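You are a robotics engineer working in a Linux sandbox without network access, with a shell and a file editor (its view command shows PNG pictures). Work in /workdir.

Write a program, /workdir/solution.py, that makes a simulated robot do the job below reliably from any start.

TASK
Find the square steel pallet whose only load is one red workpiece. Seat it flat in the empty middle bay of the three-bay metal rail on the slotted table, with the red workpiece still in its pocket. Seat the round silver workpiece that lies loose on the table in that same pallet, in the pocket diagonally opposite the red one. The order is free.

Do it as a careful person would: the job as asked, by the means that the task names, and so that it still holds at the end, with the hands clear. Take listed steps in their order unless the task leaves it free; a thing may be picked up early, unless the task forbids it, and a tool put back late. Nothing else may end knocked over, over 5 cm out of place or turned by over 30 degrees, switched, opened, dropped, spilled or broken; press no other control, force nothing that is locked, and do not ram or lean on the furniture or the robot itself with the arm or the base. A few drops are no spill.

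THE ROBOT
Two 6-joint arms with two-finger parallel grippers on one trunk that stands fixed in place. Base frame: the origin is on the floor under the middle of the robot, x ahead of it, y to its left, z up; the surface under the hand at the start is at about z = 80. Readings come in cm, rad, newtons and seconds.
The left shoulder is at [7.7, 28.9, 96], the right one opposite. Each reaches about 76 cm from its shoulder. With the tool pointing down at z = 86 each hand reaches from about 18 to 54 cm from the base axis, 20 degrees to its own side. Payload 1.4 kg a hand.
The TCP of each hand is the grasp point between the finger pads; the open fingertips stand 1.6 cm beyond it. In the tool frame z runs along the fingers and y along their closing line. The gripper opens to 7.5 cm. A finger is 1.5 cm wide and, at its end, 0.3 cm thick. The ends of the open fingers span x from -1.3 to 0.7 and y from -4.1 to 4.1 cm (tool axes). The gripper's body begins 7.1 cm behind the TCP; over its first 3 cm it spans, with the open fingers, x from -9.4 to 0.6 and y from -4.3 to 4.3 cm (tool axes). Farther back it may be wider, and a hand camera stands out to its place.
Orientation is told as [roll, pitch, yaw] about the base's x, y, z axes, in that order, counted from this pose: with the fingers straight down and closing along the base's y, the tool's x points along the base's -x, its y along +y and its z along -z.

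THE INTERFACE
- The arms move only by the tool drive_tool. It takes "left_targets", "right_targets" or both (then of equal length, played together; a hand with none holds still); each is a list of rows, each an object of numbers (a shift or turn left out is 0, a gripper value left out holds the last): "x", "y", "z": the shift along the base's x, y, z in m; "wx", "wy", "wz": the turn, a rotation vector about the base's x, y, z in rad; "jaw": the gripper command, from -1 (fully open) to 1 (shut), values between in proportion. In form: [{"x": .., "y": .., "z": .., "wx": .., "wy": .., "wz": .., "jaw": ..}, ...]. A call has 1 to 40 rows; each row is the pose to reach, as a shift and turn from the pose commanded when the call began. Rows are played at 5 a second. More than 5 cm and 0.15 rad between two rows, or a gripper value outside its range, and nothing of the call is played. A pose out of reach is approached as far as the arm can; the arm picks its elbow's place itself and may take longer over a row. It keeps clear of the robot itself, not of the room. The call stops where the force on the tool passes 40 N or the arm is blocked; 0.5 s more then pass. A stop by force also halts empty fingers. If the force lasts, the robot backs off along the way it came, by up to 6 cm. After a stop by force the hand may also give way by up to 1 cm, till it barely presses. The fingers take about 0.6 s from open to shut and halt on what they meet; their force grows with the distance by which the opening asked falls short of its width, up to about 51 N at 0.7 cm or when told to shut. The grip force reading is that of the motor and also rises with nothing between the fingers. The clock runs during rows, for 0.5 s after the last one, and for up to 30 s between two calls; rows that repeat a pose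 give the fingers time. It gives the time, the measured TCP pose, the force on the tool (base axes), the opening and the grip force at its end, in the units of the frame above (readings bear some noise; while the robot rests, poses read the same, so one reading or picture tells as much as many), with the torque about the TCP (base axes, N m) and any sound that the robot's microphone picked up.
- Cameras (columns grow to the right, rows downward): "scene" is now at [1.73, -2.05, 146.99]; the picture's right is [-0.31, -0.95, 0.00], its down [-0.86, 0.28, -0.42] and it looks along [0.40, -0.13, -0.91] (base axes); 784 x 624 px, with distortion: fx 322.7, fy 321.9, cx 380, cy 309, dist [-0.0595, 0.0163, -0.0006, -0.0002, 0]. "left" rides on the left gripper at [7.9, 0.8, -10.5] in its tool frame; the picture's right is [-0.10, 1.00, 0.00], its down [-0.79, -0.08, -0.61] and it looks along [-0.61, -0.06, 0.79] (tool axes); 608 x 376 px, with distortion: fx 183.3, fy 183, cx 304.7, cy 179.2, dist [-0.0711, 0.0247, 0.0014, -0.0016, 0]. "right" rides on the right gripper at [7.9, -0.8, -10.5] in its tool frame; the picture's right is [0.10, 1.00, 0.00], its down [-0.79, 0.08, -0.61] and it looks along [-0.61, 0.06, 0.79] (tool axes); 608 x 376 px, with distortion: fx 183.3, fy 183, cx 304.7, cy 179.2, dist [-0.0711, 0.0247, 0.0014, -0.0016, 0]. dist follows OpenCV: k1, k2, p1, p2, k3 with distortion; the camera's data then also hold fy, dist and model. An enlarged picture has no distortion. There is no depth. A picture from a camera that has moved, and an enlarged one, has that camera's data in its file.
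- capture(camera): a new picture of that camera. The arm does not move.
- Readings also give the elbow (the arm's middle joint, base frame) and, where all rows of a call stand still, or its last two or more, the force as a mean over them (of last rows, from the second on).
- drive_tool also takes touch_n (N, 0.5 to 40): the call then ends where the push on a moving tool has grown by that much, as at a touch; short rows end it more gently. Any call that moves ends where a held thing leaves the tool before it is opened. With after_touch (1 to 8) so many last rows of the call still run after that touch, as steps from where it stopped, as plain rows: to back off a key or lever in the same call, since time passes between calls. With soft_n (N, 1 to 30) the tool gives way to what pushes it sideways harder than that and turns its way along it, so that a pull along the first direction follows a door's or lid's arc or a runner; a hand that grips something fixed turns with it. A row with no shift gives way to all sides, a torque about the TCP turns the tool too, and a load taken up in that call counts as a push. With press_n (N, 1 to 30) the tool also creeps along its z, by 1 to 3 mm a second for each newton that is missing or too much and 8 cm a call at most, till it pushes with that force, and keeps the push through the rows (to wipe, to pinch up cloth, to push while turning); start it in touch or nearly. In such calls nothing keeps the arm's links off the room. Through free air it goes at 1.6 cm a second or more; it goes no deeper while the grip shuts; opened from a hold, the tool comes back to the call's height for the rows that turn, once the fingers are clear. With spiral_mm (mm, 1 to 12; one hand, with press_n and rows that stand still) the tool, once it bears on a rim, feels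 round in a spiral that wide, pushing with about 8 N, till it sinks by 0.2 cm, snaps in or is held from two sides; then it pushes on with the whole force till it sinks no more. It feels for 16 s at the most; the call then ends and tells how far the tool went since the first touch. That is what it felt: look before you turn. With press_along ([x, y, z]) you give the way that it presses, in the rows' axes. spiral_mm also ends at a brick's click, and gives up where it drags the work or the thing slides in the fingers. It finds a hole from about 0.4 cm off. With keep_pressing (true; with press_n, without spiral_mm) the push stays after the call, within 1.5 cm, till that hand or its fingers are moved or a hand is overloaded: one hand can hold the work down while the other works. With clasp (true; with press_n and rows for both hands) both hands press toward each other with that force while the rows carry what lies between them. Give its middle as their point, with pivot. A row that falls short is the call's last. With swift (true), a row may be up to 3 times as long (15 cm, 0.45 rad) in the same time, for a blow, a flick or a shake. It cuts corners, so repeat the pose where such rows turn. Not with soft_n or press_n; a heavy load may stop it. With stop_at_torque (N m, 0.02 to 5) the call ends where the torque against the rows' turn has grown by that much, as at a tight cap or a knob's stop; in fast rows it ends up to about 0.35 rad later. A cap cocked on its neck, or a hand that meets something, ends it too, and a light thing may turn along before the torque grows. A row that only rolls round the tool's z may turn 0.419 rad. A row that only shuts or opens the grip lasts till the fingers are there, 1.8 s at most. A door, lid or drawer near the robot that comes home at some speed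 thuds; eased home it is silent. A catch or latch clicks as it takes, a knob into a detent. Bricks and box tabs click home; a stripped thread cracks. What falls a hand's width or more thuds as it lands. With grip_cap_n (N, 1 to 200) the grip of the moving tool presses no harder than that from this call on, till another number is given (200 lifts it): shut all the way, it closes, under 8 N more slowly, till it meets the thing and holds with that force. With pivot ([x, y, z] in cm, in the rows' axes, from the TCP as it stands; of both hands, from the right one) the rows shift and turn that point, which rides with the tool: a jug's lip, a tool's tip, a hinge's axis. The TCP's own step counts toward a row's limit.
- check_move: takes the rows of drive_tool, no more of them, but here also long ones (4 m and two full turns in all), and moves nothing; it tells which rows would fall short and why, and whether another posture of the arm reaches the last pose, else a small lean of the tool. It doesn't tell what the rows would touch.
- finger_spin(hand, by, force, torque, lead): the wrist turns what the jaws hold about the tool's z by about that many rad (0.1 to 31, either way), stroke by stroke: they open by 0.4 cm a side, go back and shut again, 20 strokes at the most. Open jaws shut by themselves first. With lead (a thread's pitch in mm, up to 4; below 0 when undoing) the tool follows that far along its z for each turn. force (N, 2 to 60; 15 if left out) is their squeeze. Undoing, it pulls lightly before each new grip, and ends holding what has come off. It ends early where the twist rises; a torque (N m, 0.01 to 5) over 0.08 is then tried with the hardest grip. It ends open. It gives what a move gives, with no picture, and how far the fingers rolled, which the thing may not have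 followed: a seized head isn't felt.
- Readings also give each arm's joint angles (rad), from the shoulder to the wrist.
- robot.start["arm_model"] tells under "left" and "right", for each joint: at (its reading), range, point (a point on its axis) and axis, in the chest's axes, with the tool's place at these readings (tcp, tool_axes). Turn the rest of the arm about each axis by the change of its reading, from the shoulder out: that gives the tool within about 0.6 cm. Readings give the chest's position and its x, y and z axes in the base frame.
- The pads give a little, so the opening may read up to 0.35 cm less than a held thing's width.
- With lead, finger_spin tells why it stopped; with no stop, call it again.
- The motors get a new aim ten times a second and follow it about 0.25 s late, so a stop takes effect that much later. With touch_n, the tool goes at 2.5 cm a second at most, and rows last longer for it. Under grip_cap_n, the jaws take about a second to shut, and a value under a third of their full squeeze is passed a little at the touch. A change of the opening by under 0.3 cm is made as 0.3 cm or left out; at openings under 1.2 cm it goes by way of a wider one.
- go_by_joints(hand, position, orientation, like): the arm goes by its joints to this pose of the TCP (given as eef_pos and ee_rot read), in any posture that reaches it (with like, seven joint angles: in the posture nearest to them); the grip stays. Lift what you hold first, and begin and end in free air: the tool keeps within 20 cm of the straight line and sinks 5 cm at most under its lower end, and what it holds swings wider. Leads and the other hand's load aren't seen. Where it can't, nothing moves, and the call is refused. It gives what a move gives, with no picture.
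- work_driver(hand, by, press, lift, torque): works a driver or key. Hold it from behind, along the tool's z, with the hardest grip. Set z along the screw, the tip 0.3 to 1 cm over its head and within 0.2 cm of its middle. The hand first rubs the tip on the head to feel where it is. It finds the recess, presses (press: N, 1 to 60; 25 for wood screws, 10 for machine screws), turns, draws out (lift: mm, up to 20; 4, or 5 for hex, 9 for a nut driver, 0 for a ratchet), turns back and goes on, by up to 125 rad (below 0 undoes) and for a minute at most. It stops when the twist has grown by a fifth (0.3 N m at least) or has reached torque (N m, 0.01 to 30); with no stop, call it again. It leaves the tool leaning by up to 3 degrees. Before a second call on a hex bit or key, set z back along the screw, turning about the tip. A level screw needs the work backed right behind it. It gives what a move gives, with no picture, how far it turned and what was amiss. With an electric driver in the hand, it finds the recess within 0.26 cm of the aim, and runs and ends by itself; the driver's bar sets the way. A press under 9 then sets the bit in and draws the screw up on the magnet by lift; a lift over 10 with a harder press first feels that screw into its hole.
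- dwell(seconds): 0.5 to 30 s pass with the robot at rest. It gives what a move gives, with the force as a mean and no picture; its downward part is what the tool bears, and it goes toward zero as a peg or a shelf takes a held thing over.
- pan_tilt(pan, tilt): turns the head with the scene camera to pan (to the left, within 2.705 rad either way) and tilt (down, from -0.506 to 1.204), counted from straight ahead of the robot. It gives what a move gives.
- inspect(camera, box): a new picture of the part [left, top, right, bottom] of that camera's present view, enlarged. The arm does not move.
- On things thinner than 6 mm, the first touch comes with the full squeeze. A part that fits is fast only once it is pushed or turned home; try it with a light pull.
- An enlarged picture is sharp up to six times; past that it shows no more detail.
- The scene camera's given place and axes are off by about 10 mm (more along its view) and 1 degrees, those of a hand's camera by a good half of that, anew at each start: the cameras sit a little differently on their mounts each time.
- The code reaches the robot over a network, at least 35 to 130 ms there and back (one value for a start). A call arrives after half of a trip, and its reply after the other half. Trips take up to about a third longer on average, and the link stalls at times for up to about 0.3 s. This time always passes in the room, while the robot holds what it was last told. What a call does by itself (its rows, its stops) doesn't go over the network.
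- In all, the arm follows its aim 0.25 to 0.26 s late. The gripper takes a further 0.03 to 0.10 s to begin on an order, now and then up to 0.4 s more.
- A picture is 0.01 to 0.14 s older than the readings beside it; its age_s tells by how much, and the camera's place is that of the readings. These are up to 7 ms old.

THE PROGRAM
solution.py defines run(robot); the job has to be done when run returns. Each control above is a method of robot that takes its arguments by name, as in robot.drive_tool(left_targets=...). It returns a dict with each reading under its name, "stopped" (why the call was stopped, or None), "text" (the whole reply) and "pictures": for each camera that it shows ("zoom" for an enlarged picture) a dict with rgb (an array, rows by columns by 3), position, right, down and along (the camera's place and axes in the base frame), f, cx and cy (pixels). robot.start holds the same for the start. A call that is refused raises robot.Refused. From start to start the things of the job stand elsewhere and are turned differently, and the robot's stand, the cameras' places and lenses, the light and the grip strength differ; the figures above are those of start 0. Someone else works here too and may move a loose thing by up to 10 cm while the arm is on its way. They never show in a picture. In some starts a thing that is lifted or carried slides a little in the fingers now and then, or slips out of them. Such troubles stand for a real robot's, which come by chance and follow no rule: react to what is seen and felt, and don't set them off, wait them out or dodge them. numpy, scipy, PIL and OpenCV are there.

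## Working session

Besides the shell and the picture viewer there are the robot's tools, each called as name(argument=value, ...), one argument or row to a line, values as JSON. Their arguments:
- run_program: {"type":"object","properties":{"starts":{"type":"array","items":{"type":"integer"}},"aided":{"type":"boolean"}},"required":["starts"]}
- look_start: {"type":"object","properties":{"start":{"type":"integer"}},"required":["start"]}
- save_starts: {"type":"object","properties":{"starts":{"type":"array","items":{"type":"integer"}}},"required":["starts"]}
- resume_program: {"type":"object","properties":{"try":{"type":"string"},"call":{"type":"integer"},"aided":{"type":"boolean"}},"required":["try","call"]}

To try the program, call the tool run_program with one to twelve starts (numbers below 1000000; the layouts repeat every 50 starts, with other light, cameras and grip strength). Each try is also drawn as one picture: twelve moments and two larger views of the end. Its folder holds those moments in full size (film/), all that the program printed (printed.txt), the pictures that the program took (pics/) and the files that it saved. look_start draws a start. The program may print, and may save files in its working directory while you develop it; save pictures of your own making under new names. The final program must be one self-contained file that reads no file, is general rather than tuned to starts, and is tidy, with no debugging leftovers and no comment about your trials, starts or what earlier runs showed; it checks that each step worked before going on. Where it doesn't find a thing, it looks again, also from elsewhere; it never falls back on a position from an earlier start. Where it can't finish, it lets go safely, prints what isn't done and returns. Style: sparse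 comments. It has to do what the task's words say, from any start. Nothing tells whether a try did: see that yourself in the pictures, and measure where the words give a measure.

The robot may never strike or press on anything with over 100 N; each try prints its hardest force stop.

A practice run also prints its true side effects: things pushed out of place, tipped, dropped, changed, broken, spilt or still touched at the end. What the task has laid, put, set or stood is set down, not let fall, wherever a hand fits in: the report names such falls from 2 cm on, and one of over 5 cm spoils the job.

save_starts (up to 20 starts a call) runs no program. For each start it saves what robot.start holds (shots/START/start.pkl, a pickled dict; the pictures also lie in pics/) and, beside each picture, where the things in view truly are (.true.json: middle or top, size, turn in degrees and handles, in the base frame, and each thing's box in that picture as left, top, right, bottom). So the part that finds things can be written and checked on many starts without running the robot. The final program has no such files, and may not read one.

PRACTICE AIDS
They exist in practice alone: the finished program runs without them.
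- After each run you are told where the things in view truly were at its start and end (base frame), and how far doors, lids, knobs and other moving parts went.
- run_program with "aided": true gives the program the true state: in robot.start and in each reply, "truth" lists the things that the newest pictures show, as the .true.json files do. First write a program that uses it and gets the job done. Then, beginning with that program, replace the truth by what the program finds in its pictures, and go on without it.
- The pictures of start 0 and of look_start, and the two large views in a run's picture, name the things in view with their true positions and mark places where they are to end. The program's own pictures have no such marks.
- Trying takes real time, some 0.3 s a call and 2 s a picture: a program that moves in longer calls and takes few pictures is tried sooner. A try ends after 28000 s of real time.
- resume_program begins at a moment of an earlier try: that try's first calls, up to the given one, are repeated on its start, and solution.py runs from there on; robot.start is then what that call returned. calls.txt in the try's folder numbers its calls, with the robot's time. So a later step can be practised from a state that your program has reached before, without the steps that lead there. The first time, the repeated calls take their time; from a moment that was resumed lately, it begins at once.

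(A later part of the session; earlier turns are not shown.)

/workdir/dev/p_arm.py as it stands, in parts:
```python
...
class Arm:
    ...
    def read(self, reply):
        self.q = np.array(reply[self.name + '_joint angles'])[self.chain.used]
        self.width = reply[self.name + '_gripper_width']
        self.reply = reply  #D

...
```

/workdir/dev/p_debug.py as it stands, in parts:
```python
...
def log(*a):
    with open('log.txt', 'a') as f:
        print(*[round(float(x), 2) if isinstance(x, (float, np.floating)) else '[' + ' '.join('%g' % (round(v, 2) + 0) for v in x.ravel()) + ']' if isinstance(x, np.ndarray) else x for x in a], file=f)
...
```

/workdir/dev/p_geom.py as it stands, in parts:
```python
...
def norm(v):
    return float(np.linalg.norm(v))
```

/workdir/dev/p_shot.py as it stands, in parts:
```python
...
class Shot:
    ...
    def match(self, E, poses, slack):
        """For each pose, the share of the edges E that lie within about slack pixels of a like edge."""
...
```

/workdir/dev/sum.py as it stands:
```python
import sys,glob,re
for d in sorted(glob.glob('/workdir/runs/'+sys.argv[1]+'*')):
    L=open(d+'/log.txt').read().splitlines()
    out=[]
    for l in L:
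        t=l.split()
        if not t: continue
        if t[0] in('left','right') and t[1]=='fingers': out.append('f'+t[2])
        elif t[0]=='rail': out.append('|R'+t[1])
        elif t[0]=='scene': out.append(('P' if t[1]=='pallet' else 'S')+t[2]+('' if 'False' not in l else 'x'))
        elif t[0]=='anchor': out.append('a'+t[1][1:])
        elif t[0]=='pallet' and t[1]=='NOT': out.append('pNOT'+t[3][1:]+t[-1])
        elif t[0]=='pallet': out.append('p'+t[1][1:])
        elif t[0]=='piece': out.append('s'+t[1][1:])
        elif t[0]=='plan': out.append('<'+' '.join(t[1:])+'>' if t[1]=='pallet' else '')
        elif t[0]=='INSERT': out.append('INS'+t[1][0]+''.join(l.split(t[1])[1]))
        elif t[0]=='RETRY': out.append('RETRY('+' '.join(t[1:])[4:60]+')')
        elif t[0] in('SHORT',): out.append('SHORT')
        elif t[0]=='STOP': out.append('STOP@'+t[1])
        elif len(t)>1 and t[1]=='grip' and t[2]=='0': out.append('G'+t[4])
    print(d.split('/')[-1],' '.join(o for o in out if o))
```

run_program(
  starts=[2,5,6,7,8,10,11,12,16,29],
)

```text
start 2: the program ran to its end; ended at 67 s after 51 calls; force stops 0; side effects: none; picture: runs/016_start2/film.png
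truly, at the start (base frame, cm): steel pallet three middle [55.0, -4.0, 81.0], turned -90.0 degrees; middle rail bay top [55.0, 8.4, 80.3], turned -90.0 degrees; silver workpiece middle [40.6, -4.9, 81.2], turned -38.0 degrees; front left pocket of pallet three top [52.3, -1.3, 80.6], turned -90.0 degrees; steel pallet two middle [55.0, 20.8, 81.0], turned -90.0 degrees; red workpiece middle [57.7, -6.7, 81.8], turned -90.0 degrees; near arm right jaw middle [45.0, -51.9, 81.8], slid to -0.0 (shut -0.4, open 1.7)
truly, at the end (base frame, cm): steel pallet three middle [55.3, 8.6, 81.0], turned -89.0 degrees; middle rail bay top [55.0, 8.4, 80.3], turned -90.0 degrees; silver workpiece middle [52.7, 11.2, 81.8], turned -15.0 degrees; front left pocket of pallet three top [52.6, 11.2, 80.6], turned -89.0 degrees; near arm right jaw middle [45.0, -51.9, 81.8], slid to -0.0 (shut -0.4, open 1.7); near arm wrist middle [48.7, -53.7, 86.6], turned to 2.0 degrees (shut -60.0, open 70.0); near arm left jaw middle [45.0, -55.5, 81.8], slid to -0.0 (shut -0.4, open 1.7); steel pallet two middle [55.0, 20.8, 81.0], turned -90.0 degrees; near arm forearm middle [55.8, -53.7, 95.0], turned to 48.0 degrees (shut -30.0, open 60.0); red air valve middle [41.5, -56.9, 75.1], turned to 0.0 degrees (shut 0.0, open 90.0); near arm upper link middle [61.5, -54.7, 95.7], turned to 0.0 degrees (shut -12.0, open 40.0); near arm turret middle [62.6, -53.4, 87.1], turned to 0.0 degrees (shut -110.0, open 12.0); red workpiece middle [58.1, 5.9, 81.8], turned -91.0 degrees
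truly, parts that move: near arm right jaw slides from -4 (shut) to 17 (open) mm: -0 at the start, -0 to -0 on the way, -0 at the end; near arm wrist turns from -60 (shut) to 70 (open) degrees: 2 at the start, 2 to 2 on the way, 2 at the end; near arm left jaw slides from -4 (shut) to 17 (open) mm: -0 at the start, -0 to -0 on the way, -0 at the end; near arm forearm turns from -30 (shut) to 60 (open) degrees: 48 at the start, 48 to 48 on the way, 48 at the end; red air valve turns from 0 (shut) to 90 (open) degrees: 0 at the start, 0 to 0 on the way, 0 at the end; near arm upper link turns from -12 (shut) to 40 (open) degrees: 0 at the start, 0 to 0 on the way, 0 at the end; near arm turret turns from -110 (shut) to 12 (open) degrees: 0 at the start, 0 to 0 on the way, 0 at the end
Done: the pallet lies in the middle bay with both workpieces in their pockets.

start 5: the program ran to its end; ended at 82 s after 60 calls; force stops 0; side effects: none; picture: runs/016_start5/film.png
truly, at the start (base frame, cm): steel pallet three middle [55.0, -4.0, 81.0], turned -90.0 degrees; middle rail bay top [55.0, 8.4, 80.3], turned -90.0 degrees; silver workpiece middle [41.9, -9.4, 81.2], turned -116.0 degrees; front left pocket of pallet three top [52.3, -1.3, 80.6], turned -90.0 degrees; red workpiece middle [57.7, -6.7, 81.8], turned -90.0 degrees; steel pallet two middle [55.0, 20.8, 81.0], turned -90.0 degrees
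truly, at the end (base frame, cm): steel pallet three middle [54.8, 8.5, 81.0], turned -90.0 degrees; middle rail bay top [55.0, 8.4, 80.3], turned -90.0 degrees; silver workpiece middle [52.2, 11.2, 81.8], turned -92.0 degrees; front left pocket of pallet three top [52.1, 11.2, 80.6], turned -90.0 degrees; near arm right jaw middle [45.0, -51.9, 81.8], slid to -0.0 (shut -0.4, open 1.7); near arm wrist middle [48.7, -53.7, 86.6], turned to 2.0 degrees (shut -60.0, open 70.0); near arm left jaw middle [45.0, -55.5, 81.8], slid to -0.0 (shut -0.4, open 1.7); near arm forearm middle [55.8, -53.7, 95.0], turned to 48.0 degrees (shut -30.0, open 60.0); steel pallet two middle [55.0, 20.8, 81.0], turned -90.0 degrees; red air valve middle [41.5, -56.9, 75.1], turned to 0.0 degrees (shut 0.0, open 90.0); near arm upper link middle [61.5, -54.7, 95.7], turned to 0.0 degrees (shut -12.0, open 40.0); near arm turret middle [62.6, -53.4, 87.1], turned to 0.0 degrees (shut -110.0, open 12.0)
truly, parts that move: near arm right jaw slides from -4 (shut) to 17 (open) mm: -0 at the start, -0 to -0 on the way, -0 at the end; near arm wrist turns from -60 (shut) to 70 (open) degrees: 2 at the start, 2 to 2 on the way, 2 at the end; near arm left jaw slides from -4 (shut) to 17 (open) mm: -0 at the start, -0 to -0 on the way, -0 at the end; near arm forearm turns from -30 (shut) to 60 (open) degrees: 48 at the start, 48 to 48 on the way, 48 at the end; red air valve turns from 0 (shut) to 90 (open) degrees: 0 at the start, 0 to 0 on the way, 0 at the end; near arm upper link turns from -12 (shut) to 40 (open) degrees: 0 at the start, 0 to 0 on the way, 0 at the end; near arm turret turns from -110 (shut) to 12 (open) degrees: 0 at the start, 0 to 0 on the way, 0 at the end
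Looking again: the hand camera does not show the silver workpiece where it should be
Done: the pallet lies in the middle bay with both workpieces in their pockets.

start 6: the program ran to its end; ended at 90 s after 66 calls; force stops 0; side effects: none; picture: runs/016_start6/film.png
truly, at the start (base frame, cm): steel pallet three middle [55.0, -9.0, 81.0], turned -90.0 degrees; middle rail bay top [55.0, 3.4, 80.3], turned -90.0 degrees; silver workpiece middle [38.5, 9.9, 81.2], turned 138.0 degrees; front left pocket of pallet three top [52.3, -6.3, 80.6], turned -90.0 degrees; steel pallet two middle [55.0, 15.8, 81.0], turned -90.0 degrees; red workpiece middle [57.7, -11.7, 81.8], turned -90.0 degrees
truly, at the end (base frame, cm): steel pallet three middle [54.7, 3.5, 81.0], turned -90.0 degrees; middle rail bay top [55.0, 3.4, 80.3], turned -90.0 degrees; silver workpiece middle [52.1, 6.0, 81.8], turned 149.0 degrees; front left pocket of pallet three top [52.0, 6.2, 80.6], turned -90.0 degrees; near arm right jaw middle [45.0, -56.9, 81.8], slid to -0.0 (shut -0.4, open 1.7); near arm wrist middle [48.7, -58.7, 86.6], turned to 2.0 degrees (shut -60.0, open 70.0); steel pallet two middle [55.0, 15.8, 81.0], turned -90.0 degrees; near arm left jaw middle [45.0, -60.5, 81.8], slid to -0.0 (shut -0.4, open 1.7); near arm forearm middle [55.8, -58.7, 95.0], turned to 48.0 degrees (shut -30.0, open 60.0); red air valve middle [41.5, -61.9, 75.1], turned to 0.0 degrees (shut 0.0, open 90.0); near arm upper link middle [61.5, -59.7, 95.7], turned to 0.0 degrees (shut -12.0, open 40.0)
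truly, parts that move: near arm right jaw slides from -4 (shut) to 17 (open) mm: -0 at the start, -0 to -0 on the way, -0 at the end; near arm wrist turns from -60 (shut) to 70 (open) degrees: 2 at the start, 2 to 2 on the way, 2 at the end; near arm left jaw slides from -4 (shut) to 17 (open) mm: -0 at the start, -0 to -0 on the way, -0 at the end; near arm forearm turns from -30 (shut) to 60 (open) degrees: 48 at the start, 48 to 48 on the way, 48 at the end; red air valve turns from 0 (shut) to 90 (open) degrees: 0 at the start, 0 to 0 on the way, 0 at the end; near arm upper link turns from -12 (shut) to 40 (open) degrees: 0 at the start, 0 to 0 on the way, 0 at the end
Looking again: the left arm stopped (stopped in row 14 (left hand): the held thing left the tool; the commanded pose is now the measured one)
Done: the pallet lies in the middle bay with both workpieces in their pockets.

start 7: the program ran to its end; ended at 90 s after 68 calls; force stops 0; side effects: none; picture: runs/016_start7/film.png
truly, at the start (base frame, cm): steel pallet three middle [60.0, -4.0, 81.0], turned -90.0 degrees; middle rail bay top [60.0, 8.4, 80.3], turned -90.0 degrees; silver workpiece middle [31.0, 13.1, 81.2], turned 4.0 degrees; front left pocket of pallet three top [57.3, -1.3, 80.6], turned -90.0 degrees; steel pallet two middle [60.0, 20.8, 81.0], turned -90.0 degrees; red workpiece middle [62.7, -6.7, 81.8], turned -90.0 degrees
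truly, at the end (base frame, cm): steel pallet three middle [59.7, 8.5, 81.0], turned -89.0 degrees; middle rail bay top [60.0, 8.4, 80.3], turned -90.0 degrees; silver workpiece middle [57.0, 11.0, 81.8], turned 37.0 degrees; front left pocket of pallet three top [56.9, 11.1, 80.6], turned -89.0 degrees; near arm right jaw middle [50.0, -51.9, 81.8], slid to -0.0 (shut -0.4, open 1.7); near arm wrist middle [53.7, -53.7, 86.6], turned to 2.0 degrees (shut -60.0, open 70.0); near arm left jaw middle [50.0, -55.5, 81.8], slid to -0.0 (shut -0.4, open 1.7); near arm forearm middle [60.8, -53.7, 95.0], turned to 48.0 degrees (shut -30.0, open 60.0); steel pallet two middle [60.0, 20.8, 81.0], turned -90.0 degrees; red air valve middle [46.5, -56.9, 75.1], turned to 0.0 degrees (shut 0.0, open 90.0)
truly, parts that move: near arm right jaw slides from -4 (shut) to 17 (open) mm: -0 at the start, -0 to -0 on the way, -0 at the end; near arm wrist turns from -60 (shut) to 70 (open) degrees: 2 at the start, 2 to 2 on the way, 2 at the end; near arm left jaw slides from -4 (shut) to 17 (open) mm: -0 at the start, -0 to -0 on the way, -0 at the end; near arm forearm turns from -30 (shut) to 60 (open) degrees: 48 at the start, 48 to 48 on the way, 48 at the end; red air valve turns from 0 (shut) to 90 (open) degrees: 0 at the start, 0 to 0 on the way, 0 at the end
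Looking again: the hand camera does not show the silver workpiece where it should be
Done: the pallet lies in the middle bay with both workpieces in their pockets.

start 8: the program ran to its end; ended at 136 s after 95 calls; force stops 0; side effects: none; picture: runs/016_start8/film.png
truly, at the start (base frame, cm): steel pallet three middle [55.0, 1.0, 81.0], turned -90.0 degrees; middle rail bay top [55.0, 13.4, 80.3], turned -90.0 degrees; silver workpiece middle [34.2, -0.5, 81.2], turned 122.0 degrees; front left pocket of pallet three top [52.3, 3.7, 80.6], turned -90.0 degrees; steel pallet two middle [55.0, 25.8, 81.0], turned -90.0 degrees; red workpiece middle [57.7, -1.7, 81.8], turned -90.0 degrees
truly, at the end (base frame, cm): steel pallet three middle [54.9, 13.4, 81.0], turned -90.0 degrees; middle rail bay top [55.0, 13.4, 80.3], turned -90.0 degrees; silver workpiece middle [52.4, 16.1, 81.8], turned 148.0 degrees; front left pocket of pallet three top [52.2, 16.1, 80.6], turned -90.0 degrees; near arm wrist middle [48.7, -48.7, 86.6], turned to 2.0 degrees (shut -60.0, open 70.0); near arm left jaw middle [45.0, -50.5, 81.8], slid to -0.0 (shut -0.4, open 1.7); near arm forearm middle [55.8, -48.7, 95.0], turned to 48.0 degrees (shut -30.0, open 60.0); red air valve middle [41.5, -51.9, 75.1], turned to 0.0 degrees (shut 0.0, open 90.0); steel pallet two middle [55.0, 25.8, 81.0], turned -90.0 degrees; near arm upper link middle [61.5, -49.7, 95.7], turned to 0.0 degrees (shut -12.0, open 40.0); near arm turret middle [62.6, -48.4, 87.1], turned to 0.0 degrees (shut -110.0, open 12.0); red workpiece middle [57.6, 10.7, 81.8], turned -90.0 degrees
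truly, parts that move: near arm right jaw slides from -4 (shut) to 17 (open) mm: -0 at the start, -0 to -0 on the way, -0 at the end; near arm wrist turns from -60 (shut) to 70 (open) degrees: 2 at the start, 2 to 2 on the way, 2 at the end; near arm left jaw slides from -4 (shut) to 17 (open) mm: -0 at the start, -0 to -0 on the way, -0 at the end; near arm forearm turns from -30 (shut) to 60 (open) degrees: 48 at the start, 48 to 48 on the way, 48 at the end; red air valve turns from 0 (shut) to 90 (open) degrees: 0 at the start, 0 to 0 on the way, 0 at the end; near arm upper link turns from -12 (shut) to 40 (open) degrees: 0 at the start, 0 to 0 on the way, 0 at the end; near arm turret turns from -110 (shut) to 12 (open) degrees: 0 at the start, 0 to 0 on the way, 0 at the end
Looking again: the left arm stopped (stopped in row 1 (left hand): the held thing left the tool; the commanded pose is now the measured one)
Looking again: the silver workpiece does not sit in its pocket
Done: the pallet lies in the middle bay with both workpieces in their pockets.

start 10: the program ran to its end; ended at 85 s after 64 calls; force stops 0; side effects: none; picture: runs/016_start10/film.png
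truly, at the start (base frame, cm): steel pallet three middle [55.0, -9.0, 81.0], turned -90.0 degrees; middle rail bay top [55.0, 3.4, 80.3], turned -90.0 degrees; silver workpiece middle [38.7, -6.0, 81.2], turned 51.0 degrees; front left pocket of pallet three top [52.3, -6.3, 80.6], turned -90.0 degrees; red workpiece middle [57.7, -11.7, 81.8], turned -90.0 degrees; steel pallet two middle [55.0, 15.8, 81.0], turned -90.0 degrees
truly, at the end (base frame, cm): steel pallet three middle [55.0, 3.5, 81.0], turned -91.0 degrees; middle rail bay top [55.0, 3.4, 80.3], turned -90.0 degrees; silver workpiece middle [52.5, 6.1, 81.8], turned 64.0 degrees; front left pocket of pallet three top [52.3, 6.2, 80.6], turned -91.0 degrees; near arm right jaw middle [45.0, -56.9, 81.8], slid to -0.0 (shut -0.4, open 1.7); near arm wrist middle [48.7, -58.7, 86.6], turned to 2.0 degrees (shut -60.0, open 70.0); near arm left jaw middle [45.0, -60.5, 81.8], slid to -0.0 (shut -0.4, open 1.7); near arm forearm middle [55.8, -58.7, 95.0], turned to 48.0 degrees (shut -30.0, open 60.0); steel pallet two middle [55.0, 15.8, 81.0], turned -90.0 degrees; red air valve middle [41.5, -61.9, 75.1], turned to 0.0 degrees (shut 0.0, open 90.0); near arm upper link middle [61.5, -59.7, 95.7], turned to 0.0 degrees (shut -12.0, open 40.0)
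truly, parts that move: near arm right jaw slides from -4 (shut) to 17 (open) mm: -0 at the start, -0 to -0 on the way, -0 at the end; near arm wrist turns from -60 (shut) to 70 (open) degrees: 2 at the start, 2 to 2 on the way, 2 at the end; near arm left jaw slides from -4 (shut) to 17 (open) mm: -0 at the start, -0 to -0 on the way, -0 at the end; near arm forearm turns from -30 (shut) to 60 (open) degrees: 48 at the start, 48 to 48 on the way, 48 at the end; red air valve turns from 0 (shut) to 90 (open) degrees: 0 at the start, 0 to 0 on the way, 0 at the end; near arm upper link turns from -12 (shut) to 40 (open) degrees: 0 at the start, 0 to 0 on the way, 0 at the end
Looking again: the hand camera does not show the silver workpiece where it should be
Done: the pallet lies in the middle bay with both workpieces in their pockets.

start 11: the program ran to its end; ended at 69 s after 53 calls; force stops 0; side effects: none; picture: runs/016_start11/film.png
truly, at the start (base frame, cm): steel pallet three middle [55.0, -4.0, 81.0], turned -90.0 degrees; middle rail bay top [55.0, 8.4, 80.3], turned -90.0 degrees; silver workpiece middle [35.1, 14.5, 81.2], turned -121.0 degrees; front left pocket of pallet three top [52.3, -1.3, 80.6], turned -90.0 degrees; near arm right jaw middle [45.0, -51.9, 81.8], slid to -0.0 (shut -0.4, open 1.7); near arm wrist middle [48.7, -53.7, 86.6], turned to 2.0 degrees (shut -60.0, open 70.0); near arm left jaw middle [45.0, -55.5, 81.8], slid to -0.0 (shut -0.4, open 1.7); near arm forearm middle [55.8, -53.7, 95.0], turned to 48.0 degrees (shut -30.0, open 60.0); red air valve middle [41.5, -56.9, 75.1], turned to 0.0 degrees (shut 0.0, open 90.0); steel pallet two middle [55.0, 20.8, 81.0], turned -90.0 degrees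; near arm upper link middle [61.5, -54.7, 95.7], turned to 0.0 degrees (shut -12.0, open 40.0); near arm turret middle [62.6, -53.4, 87.1], turned to 0.0 degrees (shut -110.0, open 12.0); red workpiece middle [57.7, -6.7, 81.8], turned -90.0 degrees
truly, at the end (base frame, cm): steel pallet three middle [54.9, 8.6, 81.0], turned -91.0 degrees; middle rail bay top [55.0, 8.4, 80.3], turned -90.0 degrees; silver workpiece middle [52.4, 11.4, 81.8], turned -117.0 degrees; front left pocket of pallet three top [52.2, 11.3, 80.6], turned -91.0 degrees; near arm right jaw middle [45.0, -51.9, 81.8], slid to -0.0 (shut -0.4, open 1.7); near arm wrist middle [48.7, -53.7, 86.6], turned to 2.0 degrees (shut -60.0, open 70.0); near arm left jaw middle [45.0, -55.5, 81.8], slid to -0.0 (shut -0.4, open 1.7); steel pallet two middle [55.0, 20.8, 81.0], turned -90.0 degrees; near arm forearm middle [55.8, -53.7, 95.0], turned to 48.0 degrees (shut -30.0, open 60.0); red air valve middle [41.5, -56.9, 75.1], turned to 0.0 degrees (shut 0.0, open 90.0); near arm upper link middle [61.5, -54.7, 95.7], turned to 0.0 degrees (shut -12.0, open 40.0); near arm turret middle [62.6, -53.4, 87.1], turned to 0.0 degrees (shut -110.0, open 12.0); red workpiece middle [57.5, 5.9, 81.8], turned -90.0 degrees
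truly, parts that move: near arm right jaw slides from -4 (shut) to 17 (open) mm: -0 at the start, -0 to -0 on the way, -0 at the end; near arm wrist turns from -60 (shut) to 70 (open) degrees: 2 at the start, 2 to 2 on the way, 2 at the end; near arm left jaw slides from -4 (shut) to 17 (open) mm: -0 at the start, -0 to -0 on the way, -0 at the end; near arm forearm turns from -30 (shut) to 60 (open) degrees: 48 at the start, 48 to 48 on the way, 48 at the end; red air valve turns from 0 (shut) to 90 (open) degrees: 0 at the start, 0 to 0 on the way, 0 at the end; near arm upper link turns from -12 (shut) to 40 (open) degrees: 0 at the start, 0 to 0 on the way, 0 at the end; near arm turret turns from -110 (shut) to 12 (open) degrees: 0 at the start, 0 to 0 on the way, 0 at the end
Done: the pallet lies in the middle bay with both workpieces in their pockets.

start 12: the program ran to its end; ended at 68 s after 51 calls; force stops 0; side effects: none; picture: runs/016_start12/film.png
truly, at the start (base frame, cm): steel pallet three middle [55.0, -4.0, 81.0], turned -90.0 degrees; middle rail bay top [55.0, 8.4, 80.3], turned -90.0 degrees; silver workpiece middle [35.1, 5.1, 81.2], turned 129.0 degrees; front left pocket of pallet three top [52.3, -1.3, 80.6], turned -90.0 degrees; steel pallet two middle [55.0, 20.8, 81.0], turned -90.0 degrees; red workpiece middle [57.7, -6.7, 81.8], turned -90.0 degrees; near arm right jaw middle [45.0, -51.9, 81.8], slid to -0.0 (shut -0.4, open 1.7)
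truly, at the end (base frame, cm): steel pallet three middle [55.0, 8.6, 81.0], turned -90.0 degrees; middle rail bay top [55.0, 8.4, 80.3], turned -90.0 degrees; silver workpiece middle [52.4, 11.2, 81.8], turned 147.0 degrees; front left pocket of pallet three top [52.3, 11.3, 80.6], turned -90.0 degrees; near arm right jaw middle [45.0, -51.9, 81.8], slid to -0.0 (shut -0.4, open 1.7); near arm wrist middle [48.7, -53.7, 86.6], turned to 2.0 degrees (shut -60.0, open 70.0); near arm left jaw middle [45.0, -55.5, 81.8], slid to -0.0 (shut -0.4, open 1.7); near arm forearm middle [55.8, -53.7, 95.0], turned to 48.0 degrees (shut -30.0, open 60.0); steel pallet two middle [55.0, 20.8, 81.0], turned -90.0 degrees; red air valve middle [41.5, -56.9, 75.1], turned to 0.0 degrees (shut 0.0, open 90.0); near arm upper link middle [61.5, -54.7, 95.7], turned to 0.0 degrees (shut -12.0, open 40.0); near arm turret middle [62.6, -53.4, 87.1], turned to 0.0 degrees (shut -110.0, open 12.0)
truly, parts that move: near arm right jaw slides from -4 (shut) to 17 (open) mm: -0 at the start, -0 to -0 on the way, -0 at the end; near arm wrist turns from -60 (shut) to 70 (open) degrees: 2 at the start, 2 to 2 on the way, 2 at the end; near arm left jaw slides from -4 (shut) to 17 (open) mm: -0 at the start, -0 to -0 on the way, -0 at the end; near arm forearm turns from -30 (shut) to 60 (open) degrees: 48 at the start, 48 to 48 on the way, 48 at the end; red air valve turns from 0 (shut) to 90 (open) degrees: 0 at the start, 0 to 0 on the way, 0 at the end; near arm upper link turns from -12 (shut) to 40 (open) degrees: 0 at the start, 0 to 0 on the way, 0 at the end; near arm turret turns from -110 (shut) to 12 (open) degrees: 0 at the start, 0 to 0 on the way, 0 at the end
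Done: the pallet lies in the middle bay with both workpieces in their pockets.

start 16: the program ran to its end; ended at 78 s after 55 calls; force stops 0; side effects: none; picture: runs/016_start16/film.png
truly, at the start (base frame, cm): steel pallet three middle [55.0, -8.5, 81.0], turned -177.0 degrees; middle rail bay top [55.0, 3.4, 80.3], turned -90.0 degrees; silver workpiece middle [30.9, -3.1, 81.2], turned 175.0 degrees; front left pocket of pallet three top [57.6, -5.7, 80.6], turned -177.0 degrees; red workpiece middle [52.5, -11.4, 81.8], turned -177.0 degrees; steel pallet two middle [55.0, 15.8, 81.0], turned -90.0 degrees
truly, at the end (base frame, cm): steel pallet three middle [54.9, 3.6, 81.0], turned -179.0 degrees; middle rail bay top [55.0, 3.4, 80.3], turned -90.0 degrees; silver workpiece middle [57.7, 6.3, 81.8], turned -160.0 degrees; front left pocket of pallet three top [57.5, 6.4, 80.6], turned -179.0 degrees; near arm right jaw middle [45.0, -56.9, 81.8], slid to -0.0 (shut -0.4, open 1.7); near arm wrist middle [48.7, -58.7, 86.6], turned to 2.0 degrees (shut -60.0, open 70.0); near arm left jaw middle [45.0, -60.5, 81.8], slid to -0.0 (shut -0.4, open 1.7); steel pallet two middle [55.0, 15.8, 81.0], turned -90.0 degrees; near arm forearm middle [55.8, -58.7, 95.0], turned to 48.0 degrees (shut -30.0, open 60.0); red air valve middle [41.5, -61.9, 75.1], turned to 0.0 degrees (shut 0.0, open 90.0); near arm upper link middle [61.5, -59.7, 95.7], turned to 0.0 degrees (shut -12.0, open 40.0); red workpiece middle [52.4, 0.8, 81.8], turned 176.0 degrees
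truly, parts that move: near arm right jaw slides from -4 (shut) to 17 (open) mm: -0 at the start, -0 to -0 on the way, -0 at the end; near arm wrist turns from -60 (shut) to 70 (open) degrees: 2 at the start, 2 to 2 on the way, 2 at the end; near arm left jaw slides from -4 (shut) to 17 (open) mm: -0 at the start, -0 to -0 on the way, -0 at the end; near arm forearm turns from -30 (shut) to 60 (open) degrees: 48 at the start, 48 to 48 on the way, 48 at the end; red air valve turns from 0 (shut) to 90 (open) degrees: 0 at the start, 0 to 0 on the way, 0 at the end; near arm upper link turns from -12 (shut) to 40 (open) degrees: 0 at the start, 0 to 0 on the way, 0 at the end
Done: the pallet lies in the middle bay with both workpieces in their pockets.

start 29: the program ran to its end; ended at 85 s after 67 calls; force stops 0; side effects: none; picture: runs/016_start29/film.png
truly, at the start (base frame, cm): steel pallet three middle [60.0, -4.0, 81.0], turned -90.0 degrees; middle rail bay top [60.0, 8.4, 80.3], turned -90.0 degrees; silver workpiece middle [48.4, 11.8, 81.2], turned 108.0 degrees; front left pocket of pallet three top [57.3, -1.3, 80.6], turned -90.0 degrees; near arm right jaw middle [50.0, -51.9, 81.8], slid to -0.0 (shut -0.4, open 1.7); near arm wrist middle [53.8, -53.7, 86.6], turned to 2.0 degrees (shut -60.0, open 70.0); near arm left jaw middle [50.0, -55.5, 81.8], slid to -0.0 (shut -0.4, open 1.7); red air valve middle [46.5, -56.8, 75.1], turned to 0.0 degrees (shut 0.0, open 90.0); near arm forearm middle [60.8, -53.7, 95.0], turned to 48.0 degrees (shut -30.0, open 60.0); steel pallet two middle [60.0, 20.8, 81.0], turned -90.0 degrees; near arm upper link middle [66.5, -54.7, 95.7], turned to 0.0 degrees (shut -12.0, open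 40.0); near arm turret middle [67.6, -53.3, 87.1], turned to 0.0 degrees (shut -110.0, open 12.0); red workpiece middle [62.7, -6.7, 81.8], turned -90.0 degrees
truly, at the end (base frame, cm): steel pallet three middle [59.9, 8.4, 81.0], turned -88.0 degrees; middle rail bay top [60.0, 8.4, 80.3], turned -90.0 degrees; silver workpiece middle [57.1, 11.1, 81.8], turned 90.0 degrees; front left pocket of pallet three top [57.1, 11.0, 80.6], turned -88.0 degrees; near arm right jaw middle [50.0, -51.9, 81.8], slid to -0.0 (shut -0.4, open 1.7); near arm wrist middle [53.8, -53.7, 86.6], turned to 2.0 degrees (shut -60.0, open 70.0); near arm left jaw middle [50.0, -55.5, 81.8], slid to -0.0 (shut -0.4, open 1.7); near arm forearm middle [60.8, -53.7, 95.0], turned to 48.0 degrees (shut -30.0, open 60.0); steel pallet two middle [60.0, 20.8, 81.0], turned -90.0 degrees; red air valve middle [46.5, -56.8, 75.1], turned to 0.0 degrees (shut 0.0, open 90.0)
truly, parts that move: near arm right jaw slides from -4 (shut) to 17 (open) mm: -0 at the start, -0 to -0 on the way, -0 at the end; near arm wrist turns from -60 (shut) to 70 (open) degrees: 2 at the start, 2 to 2 on the way, 2 at the end; near arm left jaw slides from -4 (shut) to 17 (open) mm: -0 at the start, -0 to -0 on the way, -0 at the end; red air valve turns from 0 (shut) to 90 (open) degrees: 0 at the start, 0 to 0 on the way, 0 at the end; near arm forearm turns from -30 (shut) to 60 (open) degrees: 48 at the start, 48 to 48 on the way, 48 at the end; near arm upper link turns from -12 (shut) to 40 (open) degrees: 0 at the start, 0 to 0 on the way, 0 at the end; near arm turret turns from -110 (shut) to 12 (open) degrees: 0 at the start, 0 to 0 on the way, 0 at the end
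Looking again: the hand camera does not show the silver workpiece where it should be
Done: the pallet lies in the middle bay with both workpieces in their pockets.
```

```bash
cd /workdir && python3 dev/sum.py 016 | sed -E 's/ a\.[5-9][0-9]?//g; s/ p\.[5-9][0-9]?//g; s/ s\.[5-9][0-9]?//g; s/RETRY\(hand camera does not show the silver[^)]*\)/RETRY(nosilver)/g; s/RETRY\(left arm stopped[^)]*\)[^)]*\)/RETRY(slip)/g'; grep -n -A22 "grip 0 -> 3.8" runs/016_start8/log.txt | grep -v anchor | tail -48 | cut -c1-175
```

```text
016_start10 f0.73 f0.75 |R0.64 P0.61 S0.6 <pallet left 1 42.0 0.8> <pallet left 1 40.0 0.8> G3.28 a.48 s.48 s.13 RETRY(nosilver) P0.6 S0.65 G3.86 INST [0.1 -0.17 0.06] s.45 P0.54x S0.52
016_start11 f0.71 f0.78 |R0.61 P0.62 S0.66 <pallet left 1 28.0 0.8> <pallet left 1 32.0 0.8> G3.24 G3.86 INST [0.14 0 0] P0.53x S0.5
016_start12 f0.75 f0.8 |R0.64 P0.63 S0.66 <pallet left 1 34.0 0.8> <pallet left 1 30.0 0.8> G3.28 G3.89 INST [0.21 0.04 0.04] P0.53x S0.58
016_start16 f0.75 f0.71 |R0.62 P0.61 S0.59 <pallet right -1 32.0 0.8> <pallet right -1 32.0 0.8> G3.23 p.49 G3.89 p.44 INST [0.02 -0.1 0.02] s.42 P0.52x S0.5
016_start2 f0.72 f0.72 |R0.63 P0.63 S0.59 <pallet left 1 30.0 0.8> <pallet left 1 34.0 0.8> G3.26 G3.86 INST [0.1 -0.09 -0.02] s.45 P0.53x S0.51
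016_start29 f0.78 f0.84 |R0.63 P0.63 S0.71 <pallet left 1 42.0 0.8> s.04 RETRY(nosilver) P0.63 S0.7 <pallet left 1 42.0 0.8> <pallet left 1 44.0 0.8> G3.27 a.46 G3.89 INST [0.23 0.05 0.03] s.49 P0.53x S0.52
016_start5 f0.72 f0.72 |R0.63 P0.61 S0.6 <pallet left 1 34.0 0.8> <pallet left 1 32.0 0.8> a.49 G3.28 a.49 s.48 s.06 RETRY(nosilver) P0.59 S0.58 s.46 G3.89 INST [0.01 -0.08 0.02] s.43 P0.53x S0.45 S0.17 S0.15 S0.17 S0.47 S0.37 S0.44x S0.34
016_start6 f0.76 f0.75 |R0.65 P0.61 S0.72 <pallet left 1 38.0 0.8> <pallet left 1 42.0 0.8> G3.29 STOP@30.8 RETRY(slip) P0.58 S0.71 <pallet left 1 28.0 0.8> <pallet left 1 28.0 0.8> G3.25 G3.88 INST [-0.01 -0.22 -0.01] P0.49x S0.59
016_start7 f0.77 f0.7 |R0.66 P0.63 S0.71 <pallet left 1 40.0 0.8> <pallet left 1 44.0 0.8> G3.38 a.49 a.47 s.09 RETRY(nosilver) P0.6 S0.51 G3.88 INST [0.13 -0.23 -0.11] p.49 s.45 P0.54x S0.47 S0.16 S0.12 S0.07 S0.46 S0.55x S0.37x S0.46x
016_start8 f0.67 f0.73 |R0.63 P0.62 S0.6 <pallet left 1 26.0 0.8> <pallet left 1 30.0 0.8> G3.27 STOP@27.4 RETRY(slip) P0.62 S0.6 <pallet left 1 30.0 0.8> <pallet left 1 30.0 0.8> p.49 G3.27 a.49 G3.89 p.48 INST [-4.54 1.13 -0.14] s.45 RETRY(silver workpiece does not sit in its pocket) P0.6 S0.69 G3.8 INST [0.16 -0.11 -0.09] s.45 P0.54x S0.5
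70:left grip 0 -> 3.89 50.9 at [33.28 -1.3 82.89] F [-0.9, 0.0, 1.1]
71-l 72.7 to [33.3 -1.3 84] err [-0.1 0.11 -0.25 0.25 0.24 0] sag [0 0 -0.3] q3 1.66 Fz -3.0 w 3.86
72-l 76.3 to [51.5 15.5 86.3] err [-4.23 -0.23 -1.06 -0.2 9.69 -0.98] sag [-0.1 -0.8 -1.5] q3 1.15 Fz -0.7 w 3.86
74-  pallet 0.48 [-0.01 0.13 -0.03 1.86 -0.34 0.28] corner [-2.67 -7.83 3.31] tilt 9.99 v19
75-  piece 0.51 [-0.24 0.01 -0.88 -0.89 -0.98 0] lean 9.11 corner [-0.09 0.12 1.95] seat [-5.1 -0.23 1.03] v20
76-l 79.7 to [51.3 15.6 86.2] err [-4.8 0.15 -1.57 0.35 11.14 -0.66] sag [-0.2 -1.5 -2.7] q3 1.49 Fz 0.5 w 3.86
77-l 81.3 to [51.3 15.6 86.2] err [-4.75 0.25 -1.49 0.68 11.27 -0.98] sag [-0.3 -1.9 -3.9] q3 1.48 Fz 0.2 w 3.86
78-l 82.9 to [51.3 15.6 86.2] err [-4.68 0.29 -1.31 0.84 11.1 -1.02] sag [-0.4 -2.2 -5.1] q3 1.48 Fz -0.8 w 3.86
79-l 86.0 to [51.3 15.6 84.8] err [-4.76 0.87 -1.05 2.08 11.26 -0.61] sag [-0.4 -2.2 -5.1] q3 1.5 Fz 2.1 w 3.86
80-l 90.4 to [50.3 15.9 84.7] err [-3.88 0.73 -1.03 2.01 9.31 -0.55] sag [-0.4 -2.2 -5.1] q3 1.56 Fz 1.1 w 3.86
81-l 93.8 to [51.5 15.5 83.9] err [-4.54 1.13 0.26 2.47 10.26 -0.4] sag [-0.4 -2.2 -5.1] q3 1.14 Fz 1.7 w 3.86
82-INSERT True [-4.54 1.13 -0.14]
83-l 95.0 to [47 16.6 84.2] err [-0.21 0.26 0.07 0.84 0.59 -0.05] sag [-0.4 -2.2 -5.1] q3 1.13 Fz 0.3 w 3.86
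84-left grip 5.4 -> 5.36 0.4 at [48.4 17.28 84.4] F [-1.5, -0.3, 0.7]
85-l 98.4 to [46 18.1 90.4] err [2.33 0.81 0.83 1.22 -5.41 0.73] sag [-0.3 -1.5 -3.9] q3 1.12 Fz 0.2 w 5.36
87-  pallet 0.58 [-0.02 0.06 0.04 -0.09 0.97 -0.04] corner [-6.1 -6.25 9.19] tilt 15.56 v21
88-  piece 0.45 [-0.56 0.24 -0.46 -1.37 -1.45 0] lean 2.0 corner [-3.59 2.23 9.45] seat [-0.57 0.29 -0.5] v22
89-RETRY the silver workpiece does not sit in its pocket
90-l 102.0 to [27 33 102] err [1.23 0.8 0.46 2.84 -3.59 -0.08] sag [0 -0.9 -2.7] q3 1.62 Fz 0.1 w 5.36
91-scene pallet 0.6 0.6 [-0.01 0.03 0.3 -0.06 0.1 -90.09] [np.True_, np.True_, np.True_] v23
92-scene piece 0.69 [46.42 16.9 80.02] 0.33 True v24
--
102:left grip 0 -> 3.8 50.8 at [46.79 16.89 83.42] F [0.5, -0.2, 4.2]
103-l 114.4 to [46.8 16.9 87] err [0.28 0.09 -0.17 0.05 -0.67 0.14] sag [0.2 -0.2 -0.8] q3 1.51 Fz -3.2 w 3.8
104-l 115.8 to [52.1 15.2 87] err [-0.01 0.03 -0.18 0.48 -0.11 -0.03] sag [0.1 -0.4 -0.6] q3 1.11 Fz -2.2 w 3.75
106-  pallet 0.51 [0 0.1 0.01 0.43 -0.07 0.1] corner [-3.06 -2.49 4.67] tilt 19.78 v28
107-  piece 0.52 [-0.18 0 -0.07 -0.6 -0.31 0] lean 0.91 corner [0.45 0.01 1.76] seat [-0.23 0.45 2.61] v29
108-l 118.5 to [52.1 15.3 86.2] err [0.2 0.18 -0.04 0.41 0.13 -0.08] sag [-0.1 0.1 -0.9] q3 1.44 Fz -0.6 w 3.75
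109-l 119.5 to [52.1 15.3 86.2] err [0.08 0.19 -0.03 0.17 -0.16 0.16] sag [-0.1 0 -0.8] q3 1.46 Fz -1.9 w 3.75
110-l 120.5 to [52.1 15.3 86.2] err [0.05 0.09 0 0.19 -0.11 0.05] sag [-0.1 0 -0.8] q3 1.46 Fz -3.5 w 3.75
111-l 122.0 to [52.1 15.3 84.8] err [0.05 -0.03 0.22 0.13 -0.15 -0.09] sag [-0.1 0 -0.8] q3 1.48 Fz 2.0 w 3.75
112-l 123.7 to [51.1 15.6 84.7] err [0.5 -0.16 0.29 -0.08 -0.99 -0.06] sag [-0.1 0 -0.8] q3 1.54 Fz -1.5 w 3.75
113-l 127.1 to [52.3 15.2 83.7] err [0.16 -0.11 0.31 -0.04 -0.69 -0.22] sag [-0.1 0 -0.8] q3 1.12 Fz -0.8 w 3.75
114-INSERT True [0.16 -0.11 -0.09]
115-l 128.2 to [52.5 15.1 84] err [0.02 -0.06 0.01 0.07 0.22 -0.06] sag [-0.1 0 -0.8] q3 1.11 Fz 0.1 w 3.75
116-left grip 5.4 -> 5.36 0.1 at [52.69 14.95 84.1] F [-0.2, 0.3, 0.3]
117-l 131.6 to [50.3 15.7 90.1] err [0.32 -0.12 0.11 -0.26 -1 -0.11] sag [0 -0.2 -0.2] q3 1.15 Fz 0.5 w 5.36
119-  pallet 0.56 [-0.06 0.1 0.01 0.45 0.28 0.52] corner [-2.91 -3.76 8.17] tilt 21.44 v30
120-  piece 0.45 [0.01 -0.11 0.08 -0.69 -0.03 0] lean 0.69 corner [-1.13 -0.1 7.82] seat [0.09 -0.09 0.06] v31
121-l 135.3 to [27 33 102] err [0.05 -0.09 0.09 0.62 -1.13 0.19] sag [0.5 -0.5 0.3] q3 1.64 Fz 1.6 w 5.36
122-scene pallet 0.54 0.54 [-0.07 0.03 0.3 -0.06 0.1 -89.62] [np.True_, np.False_, np.True_] v32
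123-scene piece 0.5 [51.78 15.27 80.64] 0.05 True v33
```

```bash
cd /workdir && python3 - <<'E'
import glob,re,numpy as np
for d in sorted(glob.glob('runs/01[56]*')):
    L=open(d+'/log.txt').read().splitlines()
    hs=[];on=False;big=[];cz=[]
    for l in L:
        if re.search(r'grip 0 -> 3\.[0-4]',l): on=True; hs.append('|')
        if on and ('grip 4' in l or 'STOP' in l): on=False
        m=re.match(r'  pallet [\d.]+ \[(.*?)\] corner \[(.*?)\]',l)
        if on and m:
            v=list(map(float,m[1].split())); hs.append('(%.1f %.1f z%.2f r%.1f c%.2f)'%(v[0],v[1],v[2],np.hypot(v[3],v[4]),float(m[2].split()[2])))
        m=re.match(r'[lr] ([\d.]+) to .* err \[(.*?)\]',l)
        if m:
            v=np.array(list(map(float,m[2].split())))
            if np.linalg.norm(v[:3])>0.8 or np.linalg.norm(v[3:])>2: big.append('%s:%.1f/%.1f'%(m[1],np.linalg.norm(v[:3]),np.linalg.norm(v[3:])))
    print(d[9:],' '.join(hs),big[:5])
E
```

```text
start0 | (0.2 -12.5 z0.92 r0.7 c0.36) (-0.1 -12.4 z1.49 r0.4 c0.37) (0.2 0.1 z1.56 r0.3 c0.36) ['62.1:1.2/0.5']
start1 | (-0.1 -14.2 z1.23 r2.8 c0.41) (-0.0 -0.1 z1.72 r0.7 c0.42) ['62.4:1.2/0.9']
start4 | (0.0 -12.3 z1.48 r1.7 c0.50) (0.1 -0.2 z1.39 r0.3 c0.50) []
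start9 | (-0.0 -12.8 z1.32 r0.4 c0.37) (0.1 0.1 z1.67 r0.5 c0.37) ['99.1:1.3/0.7']
start10 | (-0.1 -12.5 z1.04 r0.2 c0.39) (0.1 0.2 z1.72 r0.5 c0.38) []
start11 | (-0.0 -12.6 z1.46 r0.4 c0.33) (-0.1 -0.2 z1.73 r0.2 c0.33) []
start12 | (-0.1 -12.5 z1.16 r0.6 c0.34) (0.2 -0.2 z1.41 r0.8 c0.34) []
start16 | (-0.1 -11.6 z1.19 r0.6 c0.35) (-0.0 0.1 z1.68 r0.6 c0.34) []
start2 | (-0.0 -12.7 z1.21 r0.5 c0.33) (-0.1 -0.0 z1.82 r0.6 c0.32) []
start29 | (0.1 -12.5 z0.93 r1.2 c0.49) (-0.2 -12.4 z1.44 r0.5 c0.49) (-0.1 -0.1 z1.62 r0.2 c0.50) []
start5 | (0.1 -12.7 z1.54 r1.1 c0.36) (-0.2 -0.0 z1.52 r0.3 c0.35) []
start6 | (0.3 -12.4 z1.28 r0.5 c0.41) | (0.1 -1.5 z1.74 r0.5 c0.34) (-0.2 -0.3 z1.29 r0.3 c0.34) []
start7 | (0.2 -12.5 z0.98 r1.7 c0.44) (0.1 -12.4 z1.75 r0.8 c0.42) (0.1 -0.0 z1.29 r0.7 c0.44) []
start8 | (0.0 -12.3 z-0.16 r0.4 c1.91) | (0.1 -12.5 z1.11 r1.1 c0.36) (0.4 -0.2 z1.78 r0.5 c0.35) (0.1 0.2 z1.52 r0.2 c0.36) ['76.3:4.4/9.7', '79.7:5.1/11.2', '81.3:5.0/11.3', '82.9:4.9/11.2', '86.0:5.0/11.5']
```

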